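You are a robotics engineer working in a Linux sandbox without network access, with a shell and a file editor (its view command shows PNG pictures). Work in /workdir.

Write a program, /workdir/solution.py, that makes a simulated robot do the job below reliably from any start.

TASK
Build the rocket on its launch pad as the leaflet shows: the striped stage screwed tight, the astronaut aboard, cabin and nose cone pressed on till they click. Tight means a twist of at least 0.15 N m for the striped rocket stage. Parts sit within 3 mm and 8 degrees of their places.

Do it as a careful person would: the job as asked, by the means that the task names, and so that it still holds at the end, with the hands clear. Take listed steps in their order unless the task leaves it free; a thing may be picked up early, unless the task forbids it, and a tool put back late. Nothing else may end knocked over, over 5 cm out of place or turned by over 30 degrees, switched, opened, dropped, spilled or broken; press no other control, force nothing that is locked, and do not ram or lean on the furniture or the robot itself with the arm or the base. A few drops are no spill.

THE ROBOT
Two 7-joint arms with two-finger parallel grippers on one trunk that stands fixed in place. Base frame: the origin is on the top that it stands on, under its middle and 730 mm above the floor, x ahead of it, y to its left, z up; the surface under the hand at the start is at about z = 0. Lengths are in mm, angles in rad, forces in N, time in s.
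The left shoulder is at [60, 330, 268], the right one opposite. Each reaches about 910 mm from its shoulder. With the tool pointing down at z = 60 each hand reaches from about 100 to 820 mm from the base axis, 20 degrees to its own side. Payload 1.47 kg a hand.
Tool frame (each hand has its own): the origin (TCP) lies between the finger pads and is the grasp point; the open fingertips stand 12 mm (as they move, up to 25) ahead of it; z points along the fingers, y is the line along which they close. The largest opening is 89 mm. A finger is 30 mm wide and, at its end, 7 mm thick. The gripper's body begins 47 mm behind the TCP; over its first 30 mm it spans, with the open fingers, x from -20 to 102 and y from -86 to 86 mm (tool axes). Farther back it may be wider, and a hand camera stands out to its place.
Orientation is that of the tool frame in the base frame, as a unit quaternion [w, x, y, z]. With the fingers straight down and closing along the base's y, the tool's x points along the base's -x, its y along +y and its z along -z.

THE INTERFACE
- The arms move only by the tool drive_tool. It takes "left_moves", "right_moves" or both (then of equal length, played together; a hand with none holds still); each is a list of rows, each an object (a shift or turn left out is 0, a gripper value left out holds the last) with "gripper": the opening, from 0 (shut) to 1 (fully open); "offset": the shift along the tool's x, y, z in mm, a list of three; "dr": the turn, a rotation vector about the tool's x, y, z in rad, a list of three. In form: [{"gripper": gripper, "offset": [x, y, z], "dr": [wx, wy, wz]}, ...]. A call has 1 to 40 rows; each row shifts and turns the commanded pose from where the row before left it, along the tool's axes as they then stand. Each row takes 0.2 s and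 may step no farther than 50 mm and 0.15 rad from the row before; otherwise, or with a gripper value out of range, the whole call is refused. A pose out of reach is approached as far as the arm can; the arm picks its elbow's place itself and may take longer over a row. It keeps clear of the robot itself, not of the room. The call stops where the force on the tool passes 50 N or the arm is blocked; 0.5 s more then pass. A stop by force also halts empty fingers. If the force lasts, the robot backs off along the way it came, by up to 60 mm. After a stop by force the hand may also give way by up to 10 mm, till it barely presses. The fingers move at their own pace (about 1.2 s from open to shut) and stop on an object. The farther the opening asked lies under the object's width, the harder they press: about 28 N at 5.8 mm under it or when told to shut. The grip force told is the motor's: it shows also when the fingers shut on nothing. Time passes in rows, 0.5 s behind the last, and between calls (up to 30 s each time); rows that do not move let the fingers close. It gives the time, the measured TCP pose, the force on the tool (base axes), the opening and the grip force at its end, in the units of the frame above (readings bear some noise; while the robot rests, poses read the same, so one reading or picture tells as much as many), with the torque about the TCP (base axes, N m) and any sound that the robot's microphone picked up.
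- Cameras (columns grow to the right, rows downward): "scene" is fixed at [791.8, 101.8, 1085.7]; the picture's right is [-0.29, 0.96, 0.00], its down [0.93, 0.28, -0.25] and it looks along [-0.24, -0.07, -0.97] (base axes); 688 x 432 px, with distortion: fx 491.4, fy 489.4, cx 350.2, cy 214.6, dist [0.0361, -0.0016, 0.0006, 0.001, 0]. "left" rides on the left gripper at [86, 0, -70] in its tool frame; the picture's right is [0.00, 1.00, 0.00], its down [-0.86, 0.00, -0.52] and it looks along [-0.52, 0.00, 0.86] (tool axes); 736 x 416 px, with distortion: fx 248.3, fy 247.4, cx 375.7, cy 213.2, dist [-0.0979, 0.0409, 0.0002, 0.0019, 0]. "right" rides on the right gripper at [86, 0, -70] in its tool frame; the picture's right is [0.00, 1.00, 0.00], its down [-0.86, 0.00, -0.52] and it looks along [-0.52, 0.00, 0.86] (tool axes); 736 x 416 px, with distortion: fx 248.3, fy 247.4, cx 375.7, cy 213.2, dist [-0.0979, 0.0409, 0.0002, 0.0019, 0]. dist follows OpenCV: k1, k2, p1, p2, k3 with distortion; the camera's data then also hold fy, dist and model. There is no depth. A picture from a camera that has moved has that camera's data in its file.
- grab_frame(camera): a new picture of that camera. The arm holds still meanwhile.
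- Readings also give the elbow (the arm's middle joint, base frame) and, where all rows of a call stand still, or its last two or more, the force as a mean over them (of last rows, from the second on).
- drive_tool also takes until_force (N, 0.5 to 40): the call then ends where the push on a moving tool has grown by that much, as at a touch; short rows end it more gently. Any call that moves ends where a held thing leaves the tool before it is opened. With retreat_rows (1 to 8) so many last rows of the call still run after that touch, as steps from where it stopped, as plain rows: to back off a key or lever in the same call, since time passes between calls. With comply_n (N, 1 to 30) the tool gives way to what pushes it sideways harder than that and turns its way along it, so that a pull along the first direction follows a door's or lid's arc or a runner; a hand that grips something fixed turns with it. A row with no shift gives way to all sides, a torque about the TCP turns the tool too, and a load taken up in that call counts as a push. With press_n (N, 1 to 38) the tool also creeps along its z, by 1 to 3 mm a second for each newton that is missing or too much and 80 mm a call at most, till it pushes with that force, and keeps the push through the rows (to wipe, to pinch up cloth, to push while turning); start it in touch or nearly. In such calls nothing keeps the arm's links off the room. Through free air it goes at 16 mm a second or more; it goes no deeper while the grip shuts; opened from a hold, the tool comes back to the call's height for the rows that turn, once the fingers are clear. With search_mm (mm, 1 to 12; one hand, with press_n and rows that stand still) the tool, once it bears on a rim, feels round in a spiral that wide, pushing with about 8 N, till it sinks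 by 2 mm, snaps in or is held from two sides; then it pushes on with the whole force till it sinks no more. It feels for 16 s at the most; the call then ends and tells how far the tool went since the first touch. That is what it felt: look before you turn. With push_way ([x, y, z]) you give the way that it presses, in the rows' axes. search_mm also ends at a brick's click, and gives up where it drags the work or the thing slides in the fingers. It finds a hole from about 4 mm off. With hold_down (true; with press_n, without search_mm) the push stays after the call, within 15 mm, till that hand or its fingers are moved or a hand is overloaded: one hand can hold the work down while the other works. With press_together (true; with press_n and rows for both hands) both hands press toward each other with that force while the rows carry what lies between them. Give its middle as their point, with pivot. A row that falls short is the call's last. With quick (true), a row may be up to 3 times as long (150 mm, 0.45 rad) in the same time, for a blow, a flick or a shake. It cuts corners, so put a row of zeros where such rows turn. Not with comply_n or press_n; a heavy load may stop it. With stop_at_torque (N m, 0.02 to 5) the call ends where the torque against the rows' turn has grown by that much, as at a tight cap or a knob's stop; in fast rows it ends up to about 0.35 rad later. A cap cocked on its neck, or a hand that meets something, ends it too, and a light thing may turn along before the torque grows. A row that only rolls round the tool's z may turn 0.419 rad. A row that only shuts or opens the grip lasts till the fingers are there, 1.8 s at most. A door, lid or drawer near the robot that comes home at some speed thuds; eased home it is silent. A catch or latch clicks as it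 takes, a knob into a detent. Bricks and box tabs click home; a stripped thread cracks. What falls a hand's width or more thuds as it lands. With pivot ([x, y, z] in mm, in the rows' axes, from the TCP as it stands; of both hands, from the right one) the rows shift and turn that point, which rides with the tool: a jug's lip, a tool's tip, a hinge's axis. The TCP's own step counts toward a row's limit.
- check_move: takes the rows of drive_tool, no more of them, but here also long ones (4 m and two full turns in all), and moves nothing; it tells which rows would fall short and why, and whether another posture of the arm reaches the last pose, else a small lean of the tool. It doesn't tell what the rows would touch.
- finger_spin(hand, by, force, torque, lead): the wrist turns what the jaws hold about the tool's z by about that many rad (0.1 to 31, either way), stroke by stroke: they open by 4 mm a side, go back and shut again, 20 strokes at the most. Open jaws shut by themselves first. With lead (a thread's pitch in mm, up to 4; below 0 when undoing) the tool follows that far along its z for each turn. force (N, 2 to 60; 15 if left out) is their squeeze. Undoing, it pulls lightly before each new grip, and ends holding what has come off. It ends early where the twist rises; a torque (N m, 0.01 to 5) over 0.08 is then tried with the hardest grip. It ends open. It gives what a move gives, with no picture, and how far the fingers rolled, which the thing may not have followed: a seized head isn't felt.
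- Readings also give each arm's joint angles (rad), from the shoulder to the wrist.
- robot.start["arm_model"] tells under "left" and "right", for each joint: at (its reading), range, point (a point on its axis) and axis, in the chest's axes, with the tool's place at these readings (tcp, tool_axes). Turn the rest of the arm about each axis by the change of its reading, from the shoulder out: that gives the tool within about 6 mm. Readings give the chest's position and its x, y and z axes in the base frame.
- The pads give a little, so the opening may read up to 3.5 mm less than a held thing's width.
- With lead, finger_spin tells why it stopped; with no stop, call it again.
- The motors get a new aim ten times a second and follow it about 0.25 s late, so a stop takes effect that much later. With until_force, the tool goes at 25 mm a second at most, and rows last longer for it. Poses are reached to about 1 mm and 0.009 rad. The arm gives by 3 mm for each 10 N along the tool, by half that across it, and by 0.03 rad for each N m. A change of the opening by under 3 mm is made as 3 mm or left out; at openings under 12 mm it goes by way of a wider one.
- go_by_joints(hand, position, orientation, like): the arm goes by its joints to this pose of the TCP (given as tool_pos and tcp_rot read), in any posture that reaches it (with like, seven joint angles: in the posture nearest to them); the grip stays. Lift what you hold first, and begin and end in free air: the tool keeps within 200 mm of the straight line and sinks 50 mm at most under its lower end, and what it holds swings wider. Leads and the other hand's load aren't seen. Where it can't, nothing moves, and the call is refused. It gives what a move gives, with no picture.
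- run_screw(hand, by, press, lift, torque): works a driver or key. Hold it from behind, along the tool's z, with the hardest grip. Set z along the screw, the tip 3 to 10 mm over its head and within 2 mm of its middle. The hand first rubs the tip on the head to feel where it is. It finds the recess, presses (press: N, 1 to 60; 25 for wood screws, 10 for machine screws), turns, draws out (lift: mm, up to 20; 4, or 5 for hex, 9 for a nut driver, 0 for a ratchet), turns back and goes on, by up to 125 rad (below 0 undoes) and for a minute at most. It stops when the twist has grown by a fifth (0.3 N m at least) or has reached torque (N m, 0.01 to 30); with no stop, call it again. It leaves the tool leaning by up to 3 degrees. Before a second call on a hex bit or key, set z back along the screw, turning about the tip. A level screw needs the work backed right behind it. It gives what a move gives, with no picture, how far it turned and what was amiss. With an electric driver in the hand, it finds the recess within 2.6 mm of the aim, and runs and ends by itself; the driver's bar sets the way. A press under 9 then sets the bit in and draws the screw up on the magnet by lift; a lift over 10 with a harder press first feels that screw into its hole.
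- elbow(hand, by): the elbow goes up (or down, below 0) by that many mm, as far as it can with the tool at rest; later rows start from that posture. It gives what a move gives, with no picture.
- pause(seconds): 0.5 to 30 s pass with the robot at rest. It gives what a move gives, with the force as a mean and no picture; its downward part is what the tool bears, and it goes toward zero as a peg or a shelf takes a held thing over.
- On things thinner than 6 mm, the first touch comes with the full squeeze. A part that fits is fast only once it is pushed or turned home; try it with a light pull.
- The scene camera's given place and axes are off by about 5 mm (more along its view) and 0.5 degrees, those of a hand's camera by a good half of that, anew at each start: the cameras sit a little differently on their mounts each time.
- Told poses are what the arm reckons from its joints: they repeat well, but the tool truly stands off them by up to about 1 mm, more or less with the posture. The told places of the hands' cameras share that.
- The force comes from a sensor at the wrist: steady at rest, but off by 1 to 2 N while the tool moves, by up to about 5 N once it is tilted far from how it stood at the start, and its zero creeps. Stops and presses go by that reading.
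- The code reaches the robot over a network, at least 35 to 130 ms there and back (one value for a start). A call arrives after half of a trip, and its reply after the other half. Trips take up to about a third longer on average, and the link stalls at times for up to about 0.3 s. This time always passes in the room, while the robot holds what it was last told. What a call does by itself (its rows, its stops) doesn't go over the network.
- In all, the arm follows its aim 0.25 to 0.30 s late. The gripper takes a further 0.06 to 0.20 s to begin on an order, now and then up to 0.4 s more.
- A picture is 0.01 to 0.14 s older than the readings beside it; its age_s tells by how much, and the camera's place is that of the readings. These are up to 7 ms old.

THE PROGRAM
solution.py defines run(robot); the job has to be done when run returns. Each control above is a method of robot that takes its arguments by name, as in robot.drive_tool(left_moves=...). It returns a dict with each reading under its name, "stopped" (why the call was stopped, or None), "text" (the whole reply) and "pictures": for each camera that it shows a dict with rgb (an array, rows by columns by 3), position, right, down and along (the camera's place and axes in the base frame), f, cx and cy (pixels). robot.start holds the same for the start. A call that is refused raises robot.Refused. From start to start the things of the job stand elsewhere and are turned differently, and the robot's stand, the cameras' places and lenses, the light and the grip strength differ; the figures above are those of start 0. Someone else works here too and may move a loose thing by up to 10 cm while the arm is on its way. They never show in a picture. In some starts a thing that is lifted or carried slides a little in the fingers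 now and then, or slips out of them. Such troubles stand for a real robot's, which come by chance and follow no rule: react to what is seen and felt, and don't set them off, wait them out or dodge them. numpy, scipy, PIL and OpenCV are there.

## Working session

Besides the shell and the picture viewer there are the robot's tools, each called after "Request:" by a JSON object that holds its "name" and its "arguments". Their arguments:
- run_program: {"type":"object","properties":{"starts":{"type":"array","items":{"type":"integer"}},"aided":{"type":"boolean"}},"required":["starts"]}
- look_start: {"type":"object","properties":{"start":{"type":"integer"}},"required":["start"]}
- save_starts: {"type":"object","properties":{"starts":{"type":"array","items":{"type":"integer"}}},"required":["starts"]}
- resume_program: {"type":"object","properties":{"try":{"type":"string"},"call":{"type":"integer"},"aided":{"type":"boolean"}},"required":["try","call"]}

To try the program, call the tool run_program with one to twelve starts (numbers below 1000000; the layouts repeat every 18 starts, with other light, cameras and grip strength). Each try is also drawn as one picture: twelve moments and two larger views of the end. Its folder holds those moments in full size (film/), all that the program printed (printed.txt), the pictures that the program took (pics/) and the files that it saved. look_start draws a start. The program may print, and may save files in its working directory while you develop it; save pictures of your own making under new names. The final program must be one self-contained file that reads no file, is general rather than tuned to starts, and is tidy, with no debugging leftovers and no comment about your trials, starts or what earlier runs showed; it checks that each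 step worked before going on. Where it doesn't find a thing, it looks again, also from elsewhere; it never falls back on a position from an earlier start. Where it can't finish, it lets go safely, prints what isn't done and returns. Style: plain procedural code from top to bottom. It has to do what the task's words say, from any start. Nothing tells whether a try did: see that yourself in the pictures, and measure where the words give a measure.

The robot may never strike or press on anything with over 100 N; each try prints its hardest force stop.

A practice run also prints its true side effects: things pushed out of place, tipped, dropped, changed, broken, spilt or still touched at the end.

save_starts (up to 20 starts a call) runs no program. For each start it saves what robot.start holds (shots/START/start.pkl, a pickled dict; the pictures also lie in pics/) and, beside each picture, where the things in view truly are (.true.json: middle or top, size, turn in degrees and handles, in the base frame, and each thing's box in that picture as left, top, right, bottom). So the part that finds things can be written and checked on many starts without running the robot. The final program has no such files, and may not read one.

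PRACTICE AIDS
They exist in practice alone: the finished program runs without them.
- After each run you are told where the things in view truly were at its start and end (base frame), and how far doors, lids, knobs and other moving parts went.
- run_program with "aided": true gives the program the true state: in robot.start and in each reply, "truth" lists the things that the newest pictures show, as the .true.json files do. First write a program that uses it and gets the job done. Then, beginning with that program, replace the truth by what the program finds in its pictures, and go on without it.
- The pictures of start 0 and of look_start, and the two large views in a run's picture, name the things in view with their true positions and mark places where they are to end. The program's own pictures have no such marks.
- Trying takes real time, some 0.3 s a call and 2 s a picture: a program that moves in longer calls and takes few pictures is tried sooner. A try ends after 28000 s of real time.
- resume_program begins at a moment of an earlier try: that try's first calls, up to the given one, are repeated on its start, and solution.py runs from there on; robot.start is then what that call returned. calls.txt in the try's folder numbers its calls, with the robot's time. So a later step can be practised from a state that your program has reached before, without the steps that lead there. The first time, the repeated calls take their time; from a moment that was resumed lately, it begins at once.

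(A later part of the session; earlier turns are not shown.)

```bash
cd /workdir && cat src/e_arms.py src/f_look.py
```

```text
# ---------------------------------------------------------------------------------------- arms

JOINT_STIFFNESS = np.array([1.5, 1.5, 1.0, 1.0, 1.0, 0.8, 0.8]) * 1e6
TOOL_GIVE = np.array([0.12, 0.12, 0.25])


class Trouble(Exception):
    """A step that did not work."""


def arm_chain(hand, joints):
    """Tool poses, and a point on each joint's axis with that axis, for rows of joint angles."""
    model = STATE["arms"][hand]
    rotation, origin = np.tile(np.eye(3), (len(joints), 1, 1)), np.tile(STATE["chest"], (len(joints), 1))
    points, axes = [], []
    for point, axis, angle in zip(np.array(model["point"]), unit(model["axis"]), (joints - model["at"]).T):
        points.append(rotation @ point + origin)
        axes.append(rotation @ axis)
        cross = np.cross(np.eye(3), axis)
        rotation = rotation @ (np.eye(3) + np.sin(angle)[:, None, None] * cross + (1 - np.cos(angle))[:, None, None] * (cross @ cross))
        origin = points[-1] - rotation @ point
    tools = np.tile(np.eye(4), (len(joints), 1, 1))
    tools[:, :3, :3], tools[:, :3, 3] = rotation @ np.array(model["tool_axes"]).T, rotation @ model["tcp"] + origin
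    return tools, np.stack(points, 1), np.stack(axes, 1)


def solve_joints(hand, goals, joints, rounds=30):
    """Joint angles for tool poses, from first guesses whose third joint stays. Also gives how
    awkward each posture is: infinite if it misses its goal or lies at a limit or a singularity."""
    joints, free = joints.copy(), [0, 1, 3, 4, 5, 6]
    for _ in range(rounds):
        tools, points, axes = arm_chain(hand, joints)
        miss = np.hstack([(goals - tools)[:, :3, 3] / 300, turn_vector(goals[:, :3, :3] @ tools[:, :3, :3].transpose(0, 2, 1))])
        slopes = np.concatenate([np.cross(axes, tools[:, None, :3, 3] - points) / 300, axes], 2)[:, free]
        step = np.linalg.solve(slopes @ slopes.transpose(0, 2, 1) + 2e-3 * np.eye(6), slopes @ miss[..., None])[..., 0]
        joints[:, free] += step * np.minimum(1, 0.5 / (np.abs(step).max(1, keepdims=True) + 1e-9))
    joints[:, ::2] = wrap(joints[:, ::2])
    low, high = np.array(STATE["arms"][hand]["range"]).T
    room = np.minimum(joints - low, high - joints).min(1)
    agility = np.linalg.svd(slopes, compute_uv=False)[:, -1]
    cost = (0.6 * np.abs(joints[:, 2]) + 0.25 * np.abs(joints[:, 4]) + 0.1 * joints[:, 6] ** 2 + 4 * np.maximum(0.6 - room, 0)
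            + 12 * np.maximum(0.25 - agility, 0) + np.maximum(450 - points[:, 3, 2], 0) / 150)
    return joints, np.where((np.abs(miss).max(1) < 2e-3) & (room > 0.1) & (agility > 0.08) & (joints[:, 3] > 0.5), cost, np.inf)


def other_hand(hand):
    return HANDS[hand == "left"]


def joint_angles(hand):
    return np.array(STATE["now"][hand + "_joint angles"], float)


def finger_gap(hand):
    return STATE["now"][hand + "_finger_gap"]


def arm_balls(hand, joints, gap, load=None):
    """Centres and radii of balls that cover the arm, its hand and a load, for rows of joint angles."""
    tools, points, _ = arm_chain(hand, joints)
    balls = hand_balls(gap)
    if load:
        spots = carry(load[1], load[0]["spots"])
        balls = np.vstack([balls, np.c_[spots, np.ones(len(spots))][::len(spots) // 40 + 1]])
    centres, radii = [balls[:, :3] @ tools[:, :3, :3].transpose(0, 2, 1) + tools[:, None, :3, 3]], [balls[:, 3]]
    for first, last, radius, shares in ((1, 2, 80, (0.4, 0.7, 1)), (3, 4, 78, (0, 0.25, 0.5, 0.75)), (4, 6, 62, (0, 0.5)), (6, 6, 52, (0,))):
        centres.append(points[:, None, first] + np.array(shares)[:, None] * (points[:, None, last] - points[:, None, first]))
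        radii.append(np.full(len(shares), radius))
    return np.concatenate(centres, 1), np.concatenate(radii)


def clearances(hand, joints, gap=None, load=None, spare=()):
    """For rows of joint angles, the distances from the arm to the table, to the other arm and to
    each thing that is not spared."""
    centres, radii = arm_balls(hand, joints, finger_gap(hand) if gap is None else gap, load)
    other = other_hand(hand)
    theirs, sizes = arm_balls(other, joint_angles(other)[None], finger_gap(other))
    apart = [(np.linalg.norm(centres - centre, axis=-1) - radii - size - 15).min(1)
             for centre, size in zip(theirs[0, sizes > 10], sizes[sizes > 10])]
    result = [(centres[..., 2] - radii * np.where(radii > 50, 1.4, 1)).min(1), np.min(apart, 0)]
    for name, thing in STATE["things"].items():
        if name not in spare and name not in STATE["held"].values():
            local = carry(inverse(thing["pose"]), centres)
            near = np.linalg.norm(local - thing["shape"]["middle"], axis=-1) < thing["shape"]["radius"] + radii + 60
            distance = np.full(near.shape, 200.0)
            distance[near] = -depth(thing["shape"], local[near])
            result.append((distance - radii).min(1))
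    return np.array(result).T


def clearance(hand, joints, gap=None, load=None, spare=()):
    return clearances(hand, joints, gap, load, spare).min()


def postures(hand, goals, gap=None, load=None, spare=(), least=10):
    """The best posture for each tool pose and its cost, which grows as the clearance shrinks."""
    goals = np.array(goals)
    model = STATE["arms"][hand]
    wrists = goals[:, :3, 3] - 220 * goals[:, :3, 2] - STATE["chest"] - model["point"][0]
    bearing = np.arctan2(wrists[:, 1], wrists[:, 0]) * model["axis"][0][2]
    best, costs = np.zeros((len(goals), 7)), np.full(len(goals), np.inf)
    for elbow, roll, bend in ((0, 0, 1.2), (0, 0, -0.8), (0, 1.4, 1.1), (0, -1.4, 1.1), (0.7, 0.5, 1.2), (-0.7, -0.5, 1.2),
                              (0.7, -1, 1), (-0.7, 1, 1)):
        open_ = np.flatnonzero(costs > 1.0)
        if len(open_) == 0:
            break
        seeds = np.tile([0, 0.3, elbow, 1.9, roll, bend, 0.0], (len(open_), 1))
        seeds[:, 0] = bearing[open_] - elbow
        twist = arm_chain(hand, seeds)[0][:, :3, :3].transpose(0, 2, 1) @ goals[open_, :3, :3]
        seeds[:, 6] = np.arctan2(twist[:, 1, 0] - twist[:, 0, 1], twist[:, 0, 0] + twist[:, 1, 1]) * np.sign(np.dot(model["axis"][6], model["tool_axes"][2]))
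        joints, cost = solve_joints(hand, goals[open_], seeds)
        good = cost < costs[open_]
        if good.any():
            room = clearances(hand, joints[good], gap, load, spare)
            cost[good] += np.where(room < least, np.inf, (np.maximum(least + 12 - room, 0) / 8) ** 2).sum(1)
        better = cost < costs[open_]
        best[open_[better]], costs[open_[better]] = joints[better], cost[better]
    return best, costs


def between(start, end, shares):
    """Poses on the straight way from one pose to another."""
    twist = turn_vector(end[:3, :3] @ start[:3, :3].T)
    return np.array([frame(start[:3, 3] + s * (end - start)[:3, 3], turn(s * twist) @ start[:3, :3]) for s in shares])


def straight_way(hand, joints, end):
    """The postures along a straight move of the tool, or None if the arm can't follow it."""
    start = arm_chain(hand, joints[None])[0][0]
    count = int(np.linalg.norm((end - start)[:3, 3]) / 12) + 2
    way, cost = solve_joints(hand, between(start, end, np.linspace(0, 1, count + 1)[1:]), np.tile(joints, (count, 1)), 12)
    return way if np.isfinite(cost).all() and np.abs(np.diff(np.vstack([joints, way]), axis=0)).max() < 0.35 else None


def act(control, **arguments):
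    STATE["now"] = getattr(STATE["robot"], control)(**arguments)
    STATE["clicks"] += "snap" in STATE["now"]["text"]
    for hand, name in STATE["held"].items():
        if name:
            thing = STATE["things"][name]
            thing["pose"] = told_pose(hand) @ thing["in hand"]
            if "left the tool" in STATE["now"]["text"] or finger_gap(hand) < 0.4 * thing["width"]:
                STATE["held"][hand], STATE["aim"][hand], thing["fallen"] = None, told_pose(hand), True
                raise Trouble(f"the {name} slipped out of the {hand} hand")
    return STATE["now"]


def told_pose(hand):
    w, x, y, z = STATE["now"][hand + "_tcp_rot"]
    return frame(STATE["now"][hand + "_tool_pos"], Rotation.from_quat([x, y, z, w]).as_matrix())


def drive(hand, goal, pace=40.0, twist=0.12, **options):
    """Moves the tool straight to a pose, by pace mm and twist rad a row at most. Gives the reply."""
    start = STATE["aim"][hand]
    count = int(max(np.linalg.norm((goal - start)[:3, 3]) / pace, np.linalg.norm(turn_vector(goal[:3, :3].T @ start[:3, :3])) / twist)) + 1
    way = between(start, goal, np.linspace(0, 1, count + 1))
    steps = [inverse(a) @ b for a, b in zip(way, way[1:])]
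    rows = [{"offset": step[:3, 3].tolist(), "dr": turn_vector(step[:3, :3]).tolist()} for step in steps]
    for first in range(0, count, 40):
        reply = act("drive_tool", **{hand + "_moves": rows[first:first + 40]}, **options)
        if reply["stopped"]:
            break
    told = told_pose(hand)
    line = unit((goal - start)[:3, 3])
    if reply["stopped"] and "on the row's line" in reply["stopped"]:
        share = line @ (told - start)[:3, 3] / (np.linalg.norm((goal - start)[:3, 3]) + 1e-9)
        STATE["aim"][hand] = between(start, goal, [share])[0]
    elif reply["stopped"] or "press_n" in options:
        STATE["aim"][hand] = told
    else:
        STATE["aim"][hand] = goal
    return reply


def felt(hand):
    """The force and the torque on the tool, beyond what it bore when it last hung free."""
    return np.r_[STATE["now"][hand + "_wrist_force"], STATE["now"][hand + "_wrist_torque"]] - STATE["tare"][hand]


def tare(hand):
    STATE["tare"][hand] = STATE["tare"][hand] + felt(hand)


def bear_down(hand, force, rounds=3):
    """Shifts the commanded pose till the tool pushes straight down with a force. The arm's joints
    give under it, which would otherwise push the work sideways."""
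    for _ in range(rounds):
        excess = felt(hand)[:3] - force * Z
        if np.linalg.norm(excess) < 1.5:
            break
        (tool,), (points,), (axes,) = arm_chain(hand, joint_angles(hand)[None])
        levers = np.cross(axes, tool[:3, 3] - points)
        give = levers.T @ (levers / JOINT_STIFFNESS[:, None]) + tool[:3, :3] * TOOL_GIVE @ tool[:3, :3].T
        drive(hand, shift(*give @ excess) @ STATE["aim"][hand], 2)


def set_gap(hand, gap):
    """Opens or shuts the fingers. Gives the opening that they come to."""
    act("drive_tool", **{hand + "_moves": [{"gripper": float(np.clip(gap / FULL_GAP, 0, 1))}]})
    return finger_gap(hand)


def load_of(hand):
    name = STATE["held"][hand]
    return name and (STATE["things"][name]["shape"], STATE["things"][name]["in hand"])


def plan_travel(hand, goal, target):
    """The lowest free way to a pose and posture: straight up, over by the joints, straight down.
    Gives the poses and postures between the legs."""
    start, joints, load = STATE["aim"][hand], joint_angles(hand), load_of(hand)
    ends = [clearance(hand, q[None], load=load) for q in (joints, target)]
    for margin in (22, 8):
        for height in (0, *range(int(min(start[2, 3], goal[2, 3])) + 25, 480, 25)):
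            over = [shift(z=max(height - pose[2, 3], 0)) @ pose for pose in (start, goal)]
            legs = [straight_way(hand, q, top) if top[2, 3] > pose[2, 3] else q[None]
                    for q, pose, top in zip((joints, target), (start, goal), over)]
            if any(leg is None or clearance(hand, leg, load=load) < min(end, margin) - 2 for leg, end in zip(legs, ends)):
                continue
            across = np.linspace(legs[0][-1], legs[1][-1], int(np.abs(legs[0][-1] - legs[1][-1]).max() / 0.04) + 3)
            if clearance(hand, across, load=load) >= margin:
                return over, legs[1][-1]
    return None


def swing_over(hand, pose, posture):
    """Goes by the joints to a pose and posture, in shorter hops if the whole way is refused."""
    for hops in (1, 3, 8):
        way = np.linspace(joint_angles(hand), posture, hops + 1)[1:]
        try:
            for joints, stop in zip(way, [*arm_chain(hand, way)[0][:-1], pose]):
                x, y, z, w = Rotation.from_matrix(stop[:3, :3]).as_quat().tolist()
                reply = act("go_by_joints", hand=hand, position=stop[:3, 3].tolist(), orientation=[w, x, y, z], like=joints.tolist())
                STATE["aim"][hand] = told_pose(hand) if reply["stopped"] else stop
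                if reply["stopped"]:
                    break
            return reply
        except STATE["robot"].Refused:
            continue
    raise Trouble(f"the {hand} arm found no way to {pose[:3, 3].round()}")


def travel(hand, goal, target=None):
    """Takes the hand to a pose through free air."""
    if target is None:
        (target,), (cost,) = postures(hand, [goal], load=load_of(hand), least=2)
        if not np.isfinite(cost):
            raise Trouble(f"the {hand} hand can't reach {goal[:3, 3].round()}")
    plan = plan_travel(hand, goal, target)
    if plan is None:
        raise Trouble(f"the {hand} hand has no free way to {goal[:3, 3].round()}")
    (first, second), posture = plan
    if first[2, 3] > STATE["aim"][hand][2, 3]:
        drive(hand, first)
    reply = swing_over(hand, second, posture)
    if not reply["stopped"] and second[2, 3] > goal[2, 3]:
        reply = drive(hand, goal)
    if reply["stopped"] or np.linalg.norm((told_pose(hand) - goal)[:3, 3]) > 4:
        raise Trouble(f"the {hand} hand did not get there: {reply['stopped']}")


def pointing_down(position, yaw, pitch=0.0):
    """A tool pose whose camera looks along the heading yaw; pitch raises the camera's side."""
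    return shift(*position) @ spin(yaw) @ spin(np.pi + pitch, Y)


def looking_at(point, distance, yaw, pitch=0.0):
    """The tool pose from which the hand's camera has a point in the middle of its picture."""
    return pointing_down(point, yaw, pitch) @ shift(*-carry(CAMERA_MOUNT, distance * Z))


def snap(camera):
    return make_view(act("grab_frame", camera=camera)["pictures"][camera], camera)


def begin(robot):
    STATE.update(robot=robot, now=robot.start, arms=robot.start["arm_model"], chest=np.array(robot.start["chest position"], float))
    for hand in HANDS:
        STATE["aim"][hand] = told_pose(hand)



# ------------------------------------------------------------------------------------- looking

def pose_of(name):
    return STATE["things"][name]["pose"]


def middle_of(name):
    return carry(pose_of(name), STATE["things"][name]["shape"]["middle"])


def note(name, pose):
    thing = STATE["things"].setdefault(name, dict(kind=kind_of(name), shape=SHAPES[kind_of(name)]))
    thing["pose"] = frame(pose[:3, 3], turn(turn_vector(pose[:3, :3])))


def solids(but=(), near=None, within=400):
    """The things that may hide something, as hidden() takes them."""
    return [(thing["shape"], thing["pose"], 0.5) for name, thing in STATE["things"].items()
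            if name not in but and (near is None or np.linalg.norm(middle_of(name) - near) < within + thing["shape"]["radius"])]


def sight_fingers(views):
    """Finds roughly how the hands' cameras sit on their mounts, from where the open fingers show dark."""
    steps = np.arange(-9, 9.1, 0.6)
    shifts = np.array(list(itertools.product(steps, steps, 1.3 * steps[::3])))
    for hand in HANDS:
        own = [view for view in views if view["camera"] == hand]
        STATE["mount error"][hand] = np.eye(4)
        if own:
            image, tool = np.mean([view["rgb"].mean(2) for view in own], 0), own[0]["tool"]
            points = carry(tool, FINGER_POINTS) - (shifts @ own[0]["told"][:3, :3].T)[:, None]
            outside, inside = (sample(image, project(own[0], points + way * FINGER_OUTWARD @ tool[:3, :3].T)) for way in (0.7, -0.7))
            STATE["mount error"][hand] = shift(*shifts[(outside - inside).sum(1).argmax()])


def calibrate(names, views, reaches):
    """Finds how the cameras sit on their mounts, from the open fingers and from flat-standing things
    in their views, along with the places of those things."""
    cameras = sorted({view["camera"] for view in views})
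    slack = np.concatenate([[20, 20, 0.7, 0.002, 0.002, 0.5]] * len(names) + [[4, 4, 4, 0.008, 0.008, 0.008]] * len(cameras) + [[0.3] * 3] * len(views))
    gone = np.zeros(len(slack))
    for reach in reaches:
        rows, values = [np.diag(1 / slack)], [-gone / slack]
        for (k, view), (n, name) in itertools.product(enumerate(views), enumerate(names)):
            eye, origin = camera_pose(view), pose_of(name)[:3, 3]
            mount, own = 6 * (len(names) + cameras.index(view["camera"])), 6 * (len(names) + len(cameras)) + 3 * k
            points, tangents = seen_outline(view, SHAPES[name], pose_of(name), solids([name], origin, 250))
            block, value = edge_rows(view, points + gone[own:own + 3], tangents, reach, origin)
            along, about = block[:, :3], block[:, 3:] + np.cross(origin - eye[:3, 3], block[:, :3])
            row = np.zeros((len(block), len(slack)))
            row[:, 6 * n:6 * n + 6], row[:, own:own + 3] = block, along
            row[:, mount:mount + 6] = -np.hstack([along @ eye[:3, :3], about @ eye[:3, :3]])
            rows.append(row)
            values.append(value)
        for view in (view for view in views if view["camera"] in HANDS):
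            eye, mount = camera_pose(view), 6 * (len(names) + cameras.index(view["camera"]))
            block, value = edge_rows(view, carry(view["tool"], FINGER_POINTS), FINGER_TANGENTS @ view["tool"][:3, :3].T, min(reach, 3), eye[:3, 3])
            row = np.zeros((len(block), len(slack)))
            row[:, mount:mount + 6] = -block @ np.kron(np.eye(2), eye[:3, :3])
            rows.append(row)
            values.append(value)
        step = np.linalg.lstsq(np.vstack(rows), np.concatenate(values), rcond=None)[0]
        gone += step
        steps = step[:6 * (len(names) + len(cameras))].reshape(-1, 6)
        for name, own in zip(names, steps):
            STATE["things"][name]["pose"] = moved(pose_of(name), own, pose_of(name)[:3, 3])
        for camera, own in zip(cameras, steps[len(names):]):
            STATE["mount error"][camera] = STATE["mount error"][camera] @ frame(own[:3], turn(own[3:]))


def visit(hand, choices, least=15):
    """Goes to the easiest of some tool poses. Gives its index, or None if none can be reached."""
    targets, costs = postures(hand, choices, load=load_of(hand), least=least)
    costs += 0.15 * np.abs(targets - joint_angles(hand)).max(1)
    for k in np.argsort(costs)[:5]:
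        if np.isfinite(costs[k]) and plan_travel(hand, choices[k], targets[k]):
            travel(hand, choices[k], targets[k])
            return k
    return None


def park(hand):
    """Takes a hand out of the other's way."""
    side = 1 if hand == "left" else -1
    if side * STATE["aim"][hand][1, 3] < 400 or STATE["aim"][hand][2, 3] < 280:
        visit(hand, [pointing_down((x, side * y, z), np.pi + side * 0.3) for x in (340, 400) for y in (430, 480) for z in (320, 380)])


def nearest_hands(point):
    return sorted(HANDS, key=lambda hand: np.linalg.norm(STATE["chest"] + STATE["arms"][hand]["point"][0] - point))


def look_round(hand, point, stations):
    """Views of a point from stations, each given as its turn from the hand's own side, distance and pitch."""
    facing, views = heading(STATE["chest"] + STATE["arms"][hand]["point"][0] - point), []
    for turned, distance, pitch in stations:
        if visit(hand, [looking_at(point, distance + more, facing + turned * factor, pitch + lean)
                        for more in (0, 45) for factor in (0.75, 1.25) for lean in (-0.15, 0.15)]) is not None:
            views.append(snap(hand))
    return views
```

```bash
cd /workdir && cat src/i_grasp.py src/z_dev.py
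```

```text
# ------------------------------------------------------------------------------------ handling

# For each kind of part: its width between the pads; the point that it is put on by and how far the
# fingertips go past that point; and the height on its axis that it is turned over by.
GRIPS = {
    "nozzle": (41.5, (0, 0, 4), 2, 6),
    "tail": (48, (0, 0, 30), 11, 22),
    "fin": (4, (29, 0, 39), 11, None),
    "ring": (52, (0, 0, 5), 3, 5),
    "stage": (48, (0, 0, 36), 12, 30),
    "cabin": (48, (0, 0, 24), 11, 20),
    "astronaut": (16, (0, 0, 37), 6, 19),
    "nose": (55, (0, 0, 13), 8, 12),
}
APPROACH = 45
FIN_STANCE = spin(-0.58, Y)  # a loose fin stands on its tip and the foot of its rib


def grasp_pose(kind, azimuth):
    """The tool's pose, in the part's frame, that a kind of part is put on with."""
    width, point, bite, _ = GRIPS[kind]
    return pointing_down(point, azimuth) @ shift(z=bite - finger_reach(width))


def turns_of(kind):
    """The turns about its axis that leave a kind of part as it was."""
    return {"fin": np.zeros(1), "tail": np.arange(4) * np.pi / 2}.get(kind, np.arange(16) * np.pi / 8)


def open_grasps(hand, name, grasps, costs):
    """Yields those of some grasps that the hand can make, the easiest first: each one's index and
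    cost, the fingers' opening and the posture that the approach starts from."""
    thing = STATE["things"][name]
    width = GRIPS[thing["kind"]][0]
    tools, body = thing["pose"] @ np.array(grasps), np.array([ball for ball in hand_balls(width) if ball[3] > 10])
    fair = np.array([k for k, tool in enumerate(tools) if tool[2, 2] < -0.35 and abs(tool[2, 1]) < 0.4
                     and (depth(thing["shape"], carry(grasps[k], body[:, :3])) + body[:, 3]).max() < 0], int)
    for gap in (width + 16, width + 8)[:2 * bool(len(fair))]:
        joints, effort = postures(hand, tools[fair] @ shift(z=finger_reach(width) - finger_reach(gap)), gap, spare=[name], least=0.3)
        effort += np.array(costs)[fair] + 6 * np.abs(tools[fair, 2, 1]) + 3 * (1 + tools[fair, 2, 2]) + 3 * (gap < width + 16)
        for k in np.argsort(effort)[:min(12, np.isfinite(effort).sum())]:
            way = straight_way(hand, joints[k], tools[fair[k]] @ shift(z=-APPROACH))
            if way is not None and clearance(hand, way, gap, spare=[name]) > 0.3:
                yield fair[k], effort[k], gap, way[-1]


def plan_mounting(hand, name, seats):
    """The easiest grasp that lets the hand put the part on one of its seats: cost, grasp, opening and posture."""
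    kind = kind_of(name)
    azimuths = np.array([0, np.pi]) if kind == "fin" else heading(pose_of(name)[2, :3]) + np.arange(24) * np.pi / 12
    grasps, best = [grasp_pose(kind, azimuth) for azimuth in azimuths], (np.inf,)
    for k, cost, gap, posture in open_grasps(hand, name, grasps, 2.5 * (azimuths > 0) * (kind == "fin")):
        if cost + 0.3 < best[0]:
            cost += postures(hand, [seat @ grasps[k] for seat in seats], GRIPS[kind][0], spare=[name], least=0.3)[1].min()
            best = min(best, (cost, grasps[k], gap, posture), key=lambda plan: plan[0])
    return best


def free_spots(name):
    """The three places on the boards that are farthest from other parts, for each board."""
    spots = []
    for board, places in (("hull board", itertools.product((-60, 0, 60), (-80, 0, 80))), ("fin board", ((55, -80), (55, 80)))):
        if board in STATE["things"]:
            points = carry(pose_of(board), np.array([(x, y, 12.0) for x, y in places]))
            room = np.min([-depth(thing["shape"], carry(inverse(thing["pose"]), points + 10 * Z))
                           for other, thing in STATE["things"].items() if other not in (name, board)], 0)
            spots += [points[k] for k in np.argsort(-room)[:3] if room[k] > 50]
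    return spots


def plan_setting_down(hand, name, grasp):
    """Where to set a part down that is held by a grasp, upright if it can be: the cost and the tool's pose."""
    shape, kind = SHAPES[kind_of(name)], kind_of(name)
    standing = FIN_STANCE @ grasp if name in FINS else grasp
    lean, side = angle_between(standing[:3, 2], -Z), np.sign(standing[2, 0] + 1e-9)
    steady = 0.1 if name in FINS else 0.7 * np.arctan2(shape["corners"][:, 0].max(), shape["middle"][2])
    spots = sorted(free_spots(name), key=lambda spot: np.linalg.norm(spot - STATE["arms"][hand]["point"][0]))[:3]
    best = np.inf, None
    for left, price in ((0, 0), (steady / 2, 1), (steady, 2), (np.pi / 2, 12)):
        if price < best[0] and abs(lean - left) < 1.2 and left <= lean and spots:
            tools = [pointing_down(spot, yaw, side * (lean - left)) for spot in spots for yaw in np.arange(8) * np.pi / 4]
            corners = carry(inverse(grasp), shape["corners"]) @ tools[0][2, :3]
            tools = [shift(z=-corners.min()) @ tool for tool in tools]
            costs = postures(hand, tools, GRIPS[kind][0] + 14, spare=[name], least=0.3)[1]
            best = min(best, (price + costs.min(), tools[costs.argmin()]), key=lambda plan: plan[0])
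    return best


def plan_turning(hand, name):
    """The easiest grasp that lets the hand set a round part down upright elsewhere: cost, grasp, opening and posture."""
    kind = kind_of(name)
    width, _, _, height = GRIPS[kind]
    up = pose_of(name)[2, :3]
    choices = [(heading(up) + azimuth, lean, lift) for azimuth in (np.arange(12) * np.pi / 6 if abs(up[2]) > 0.8 else (0, np.pi))
               for lean in np.arange(-2.6, 2.61, 0.2 + 0.2 * (abs(up[2]) > 0.8)) for lift in (0, 4, 8)]
    grasps = [shift(*lift * up) @ pointing_down(height * Z, azimuth, lean) @ shift(z=min(width / 3, 11) - finger_reach(width))
              for azimuth, lean, lift in choices]
    best, endings = (np.inf,), {}
    for k, cost, gap, posture in open_grasps(hand, name, grasps, [0.3 * lift + 2 * abs(lean) for _, lean, lift in choices]):
        if cost < best[0]:
            if choices[k][1:] not in endings:
                endings[choices[k][1:]] = plan_setting_down(hand, name, grasps[k])[0]
            best = min(best, (cost + endings[choices[k][1:]], grasps[k], gap, posture), key=lambda plan: plan[0])
    return best


def fit_in_hand(name, view):
    """How a held part sits in the fingers: as it did, unless the view bears out a slide clearly better."""
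    thing, tool = STATE["things"][name], view["tool"]
    shape, others = thing["shape"], solids([name], tool[:3, 3], 150)
    ahead, roll = (0.12, 0.004) if name in FINS else (1, 0.1)
    poses = [fit(shape, tool @ thing["in hand"], [view], (3, 2, 1.5), (ahead, 0.2, 0.15, 0.004, 0.003, roll), tool[:3, :3], others)]
    for slide, swivel in itertools.product((0, 3, 6, 10, -3), (0, 0.12, -0.12)):
        pose = tool @ shift(z=slide) @ spin(swivel, Y) @ thing["in hand"]
        poses.append(fit(shape, pose, [view], (5, 3, 2, 1.5), (ahead, 0.3, 4, 0.01, 0.1, roll), tool[:3, :3], others))
    evidence = [(edge_support(shape, pose, [view], others) - 0.2).sum() for pose in poses]
    print('   in hand evidence', np.round(evidence))  # DEV
    evidence[0] += 0.15 * abs(evidence[0]) + 5
    best = poses[np.argmax(evidence)]
    pixels = np.abs(project(view, carry(best, shape["corners"])) - project(view, carry(poses[0], shape["corners"]))).max()
    print('   pixels', pixels)  # DEV
    return inverse(tool) @ (poses[0] if name in FINS and pixels < 4.5 else best)


def look_in_hand(hand):
    """Measures how the part sits in the fingers. Gives the view."""
    view, name = snap(hand), STATE["held"][hand]
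    thing = STATE["things"][name]
    was = thing["in hand"]  # DEV
    thing["in hand"] = fit_in_hand(name, view)
    show('in hand', thing["in hand"] @ inverse(was))  # DEV
    note(name, view["tool"] @ thing["in hand"])
    return view


def pick_up(hand, name, views, grasp, gap, posture):
    """Takes a part by a planned grasp, after a last look, and lifts it."""
    thing = STATE["things"][name]
    set_gap(hand, gap)
    travel(hand, thing["pose"] @ grasp @ shift(z=-APPROACH), posture)
    view, before = snap(hand), thing["pose"]
    measure(name, views + [view])
    share = judge(thing["shape"], thing["pose"], [view], solids([name], middle_of(name), 150))[1]
    show(f'last look, share {share:.2f}', thing["pose"], before)  # DEV
    if share < 0.15:
        raise Trouble(f"the {name} is no longer where it was")
    tare(hand)
    drive(hand, thing["pose"] @ grasp @ shift(z=-30), 20)
    drive(hand, thing["pose"] @ grasp, 4, until_force=6)
    if np.linalg.norm((told_pose(hand) - thing["pose"] @ grasp)[:3, 3]) > 3:
        raise Trouble(f"the fingers met something beside the {name}")
    width = set_gap(hand, 0)
    print('   gripped', name, width, STATE["now"][hand + "_gripper_force"])  # DEV
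    if not -3.6 < width - GRIPS[thing["kind"]][0] < 3 or width < 1.5:
        raise Trouble(f"the fingers missed the {name}")
    STATE["held"][hand], thing["in hand"], thing["width"] = name, inverse(grasp), width
    drive(hand, shift(z=35) @ STATE["aim"][hand], 12)
    look_in_hand(hand)


def back_off(hand):
    """Opens the fingers and draws them back."""
    STATE["held"][hand] = None
    set_gap(hand, max(finger_gap(hand) + 14, 20))
    drive(hand, STATE["aim"][hand] @ shift(z=-APPROACH), 15)


def set_down(hand):
    """Sets the held part down on a free place of a board."""
    name = STATE["held"][hand]
    thing = STATE["things"][name]
    _, goal = plan_setting_down(hand, name, inverse(thing["in hand"]))
    if goal is None:
        raise Trouble(f"no free place for the {name}")
    travel(hand, shift(z=25) @ goal)
    tare(hand)
    drive(hand, shift(z=-8) @ goal, 2.5, until_force=3)
    bear_down(hand, 0, 1)
    back_off(hand)
    axis = thing["pose"][:3, 2]
    if axis[2] > 0.7 and name not in FINS:
        thing["pose"] = frame(thing["pose"][:3, 3] * [1, 1, 0] + 12 * Z, swing(axis, Z) @ thing["pose"][:3, :3])


def rearrange(hand, name, views):
    """Moves a part that is badly placed for taking to a free place, upright if it can."""
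    for hand in (hand, other_hand(hand))[:2 * (name not in FINS)]:
        park(other_hand(hand))
        cost, *plan = plan_turning(hand, name)
        print('   turning cost', hand, cost)  # DEV
        if np.isfinite(cost):
            pick_up(hand, name, views, *plan)
            set_down(hand)
            return
    raise Trouble(f"no grasp for the {name}")

# ---- development wrapper (not part of the final program)
import pickle, time as _time, traceback, os, sys
np.set_printoptions(precision=2, suppress=True, linewidth=200)
_SHOTS = []
_snap = snap
def snap(camera, tag=''):
    r = _act("grab_frame", camera=camera); pic = r["pictures"][camera]
    f = sys._getframe(1); tag = f.f_code.co_name
    if tag == 'look_round': tag = f.f_back.f_code.co_name
    _SHOTS.append(dict(pic, tag=tag + ':' + _STEP[0], hand=camera, gap={h: finger_gap(h) for h in HANDS}, truth=r.get('truth'),
                       things={n: t['pose'].copy() for n, t in STATE['things'].items()}, held=dict(STATE['held']), time=STATE['now']['time_s'],
                       inhand={n: t['in hand'].copy() for n, t in STATE['things'].items() if 'in hand' in t}, rocket=list(STATE['rocket']), table=dict(STATE['table']),
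                       cal={k: v.copy() for k, v in STATE['mount error'].items()}, aim={h: told_pose(h) for h in HANDS}, joints={h: joint_angles(h) for h in HANDS}, arms=STATE['arms'], chest=STATE['chest']))
    if r.get('truth'): STATE['truth'] = r['truth']; _watch(r['truth'], camera)
    return make_view(pic, camera)
_LAST = {}
def _watch(truth, camera):
    for t in truth:
        if 'centre' not in t: continue
        c = np.array(t['centre'], float); key = t['name']
        if 'fin' in key and 'board' not in key or [u['name'] for u in truth].count(key) > 1 or 'plug' in key: continue
        if key in _LAST and np.linalg.norm(c - _LAST[key]) > 4 and _WORDS.get(kind_of(_STEP[0]), '?') not in key: print('TRUTH moved', key, _LAST[key], c, 'at', STATE['now']['time_s'], 'step', _STEP[0])
        _LAST[key] = c
    n = STATE['held'].get(camera)
    if n:
        T = [t for t in truth if _WORDS[kind_of(n)] in t['name']]
        if T:
            p = told_pose(camera) @ STATE['things'][n]['in hand']; m = carry(p, SHAPES[kind_of(n)]['middle'])
            t = min(T, key=lambda t: np.linalg.norm(m - t['centre'])); d = told_pose(camera)[:3, :3].T @ (t['centre'] - m); dt = t['tilt'] - np.degrees(np.arccos(np.clip(p[2, 2], -1, 1)))
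            print('TRUTH slid' if np.linalg.norm(d) > 2.5 or abs(dt) > 3 else '   truth in hand', n, d.round(1), 'dtilt', round(dt, 1))
_act = act
def act(control, **a):
    try: return _act(control, **a)
    finally:
        r = STATE['now']
        h = a.get('hand') or ('left' if 'left_moves' in a else 'right')
        extra = [l for l in r['text'].split('\n') if not l.startswith(('time_s', 'left_', 'right_', 'chest', 'left joints', 'right joints', 'hardest', 'stops so'))]
        extra = [l for l in extra if 'as much as was asked' not in l and 'torque grew by the amount' not in l]
        if extra or VERBOSE:
            print('   .', r['time_s'], control, h, {k: v for k, v in a.items() if 'moves' not in k and k not in ('hand', 'position', 'orientation', 'like')} or '', r[h + '_tool_pos'], 'F', r[h + '_wrist_force'], 'gap', r[h + '_finger_gap'], ' | '.join(extra)[:330])
VERBOSE = False
_STEP = ['']
_WORDS = dict(pad='launch pad', nozzle='nozzle', tail='tail', ring='locking', fin='rocket fin', astronaut='astro', stage='stage', cabin='cabin', nose='nose', leaflet='leaflet')
def _vs_truth(name, pose):
    m = carry(pose, SHAPES[kind_of(name)]['middle'])
    T = [t for t in STATE.get('truth') or [] if _WORDS.get(kind_of(name), name) in t['name']]
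    s = f"at {m.round(1)} tilt {np.degrees(np.arccos(np.clip(pose[2, 2], -1, 1))):.0f}"
    if not T: return s
    t = min(T, key=lambda t: np.linalg.norm(m - t['centre']))
    return s + f" | truth off {(m - t['centre']).round(1)} tilt {t['tilt']} dyaw {np.degrees(wrap(heading(pose[:3, 0]) - np.radians(t['yaw']), LOOKS[kind_of(name)][1] or 1e-9)):.1f}"
_search = search
def search(names, views, middle, within):
    r = _search(names, views, middle, within)
    for n in names: print('   search', n, len(views), within, f'{r[n][0]:.2f} {_vs_truth(n, r[n][1])}' if n in r else 'none')
    return r
_do_step = do_step
def do_step(step, name):
    k = STEPS.index((step, name))
    if k < STATE.get('resume at', 0): return True
    STATE['resume at'] = k
    if not STATE.pop('just resumed', False): checkpoint(f'{k} {step.__name__} {name}')
    _STEP[0] = name
    if k >= STOP_AT: raise Trouble('dev stop')
    return _do_step(step, name)
STOP_AT = 99
LIMIT = 2400
def checkpoint(tag):
    os.makedirs('/workdir/ckpt', exist_ok=True)
    act('pause', seconds=0.5)
    keep = {k: v for k, v in STATE.items() if k not in ('robot', 'now', 'truth')}
    keep['things'] = {n: {k: v for k, v in t.items() if k not in ('shape', 'views')} for n, t in STATE['things'].items()}
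    pickle.dump(keep, open('/workdir/ckpt/%s.pkl' % _key(STATE['now']), 'wb'))
    print('==', tag, 'time', STATE['now']['time_s'], 'call', _CALLS[0], 'real', round(_time.time() - _T0[0]), 'shots', len(_SHOTS), flush=True)
def _key(r):
    return '%.1f_%.0f_%.0f' % (r['time_s'], r['left_tool_pos'][0], r['right_tool_pos'][0])
_survey = survey
def survey():
    robot = STATE['robot']
    if robot.start['time_s'] < 1:
        _survey(); print('   pad', _vs_truth('pad', pose_of('pad')), {k: np.r_[v[:3, 3], turn_vector(v[:3, :3]) * 1000].round(1).tolist() for k, v in STATE['mount error'].items()}); return
    import glob
    files = glob.glob('/workdir/ckpt/*.pkl')
    parts = lambda f: [float(x) for x in os.path.basename(f)[:-4].split('_')]
    off = lambda f: abs(parts(f)[0] - robot.start['time_s']) + abs(parts(f)[1] - robot.start['left_tool_pos'][0]) + abs(parts(f)[2] - robot.start['right_tool_pos'][0])
    print('resumed', min(files, key=off), off(min(files, key=off)))
    STATE.update(pickle.load(open(min(files, key=off), 'rb')), robot=robot, now=robot.start)
    STATE['just resumed'] = True
    for n, t in STATE['things'].items(): t['shape'] = SHAPES[t['kind']]
_CALLS = [0]; _T0 = [0]
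class _Counting:
    def __init__(self, robot): self.robot, self.start = robot, robot.start
    def __getattr__(self, name):
        f = getattr(self.robot, name)
        if name == 'Refused': return f
        def call(**a):
            _CALLS[0] += 1
            if _time.time() - _T0[0] > LIMIT: raise RuntimeError('dev time limit')
            return f(**a)
        return call
def show(tag, pose, ref=None):
    p = pose if ref is None else inverse(ref) @ pose
    print('  ', tag, p[:3, 3], 'deg', np.degrees(turn_vector(p[:3, :3])))
_run = run
def run(robot):
    t0 = _T0[0] = _time.time(); c0 = _time.process_time()
    log = open('log.txt', 'w', buffering=1); out = sys.stdout; sys.stdout = log
    try: _run(_Counting(robot))
    except Exception: traceback.print_exc(file=log)
    finally:
        pickle.dump(_SHOTS, open('shots.pkl', 'wb'))
        print('real', round(_time.time() - t0), 'cpu', round(_time.process_time() - c0), 'pictures', len(_SHOTS), 'sim', STATE['now']['time_s'])
        sys.stdout = out; log.close()
        print(''.join(l for l in open('log.txt') if not l.startswith(('  ', '=='))))
```

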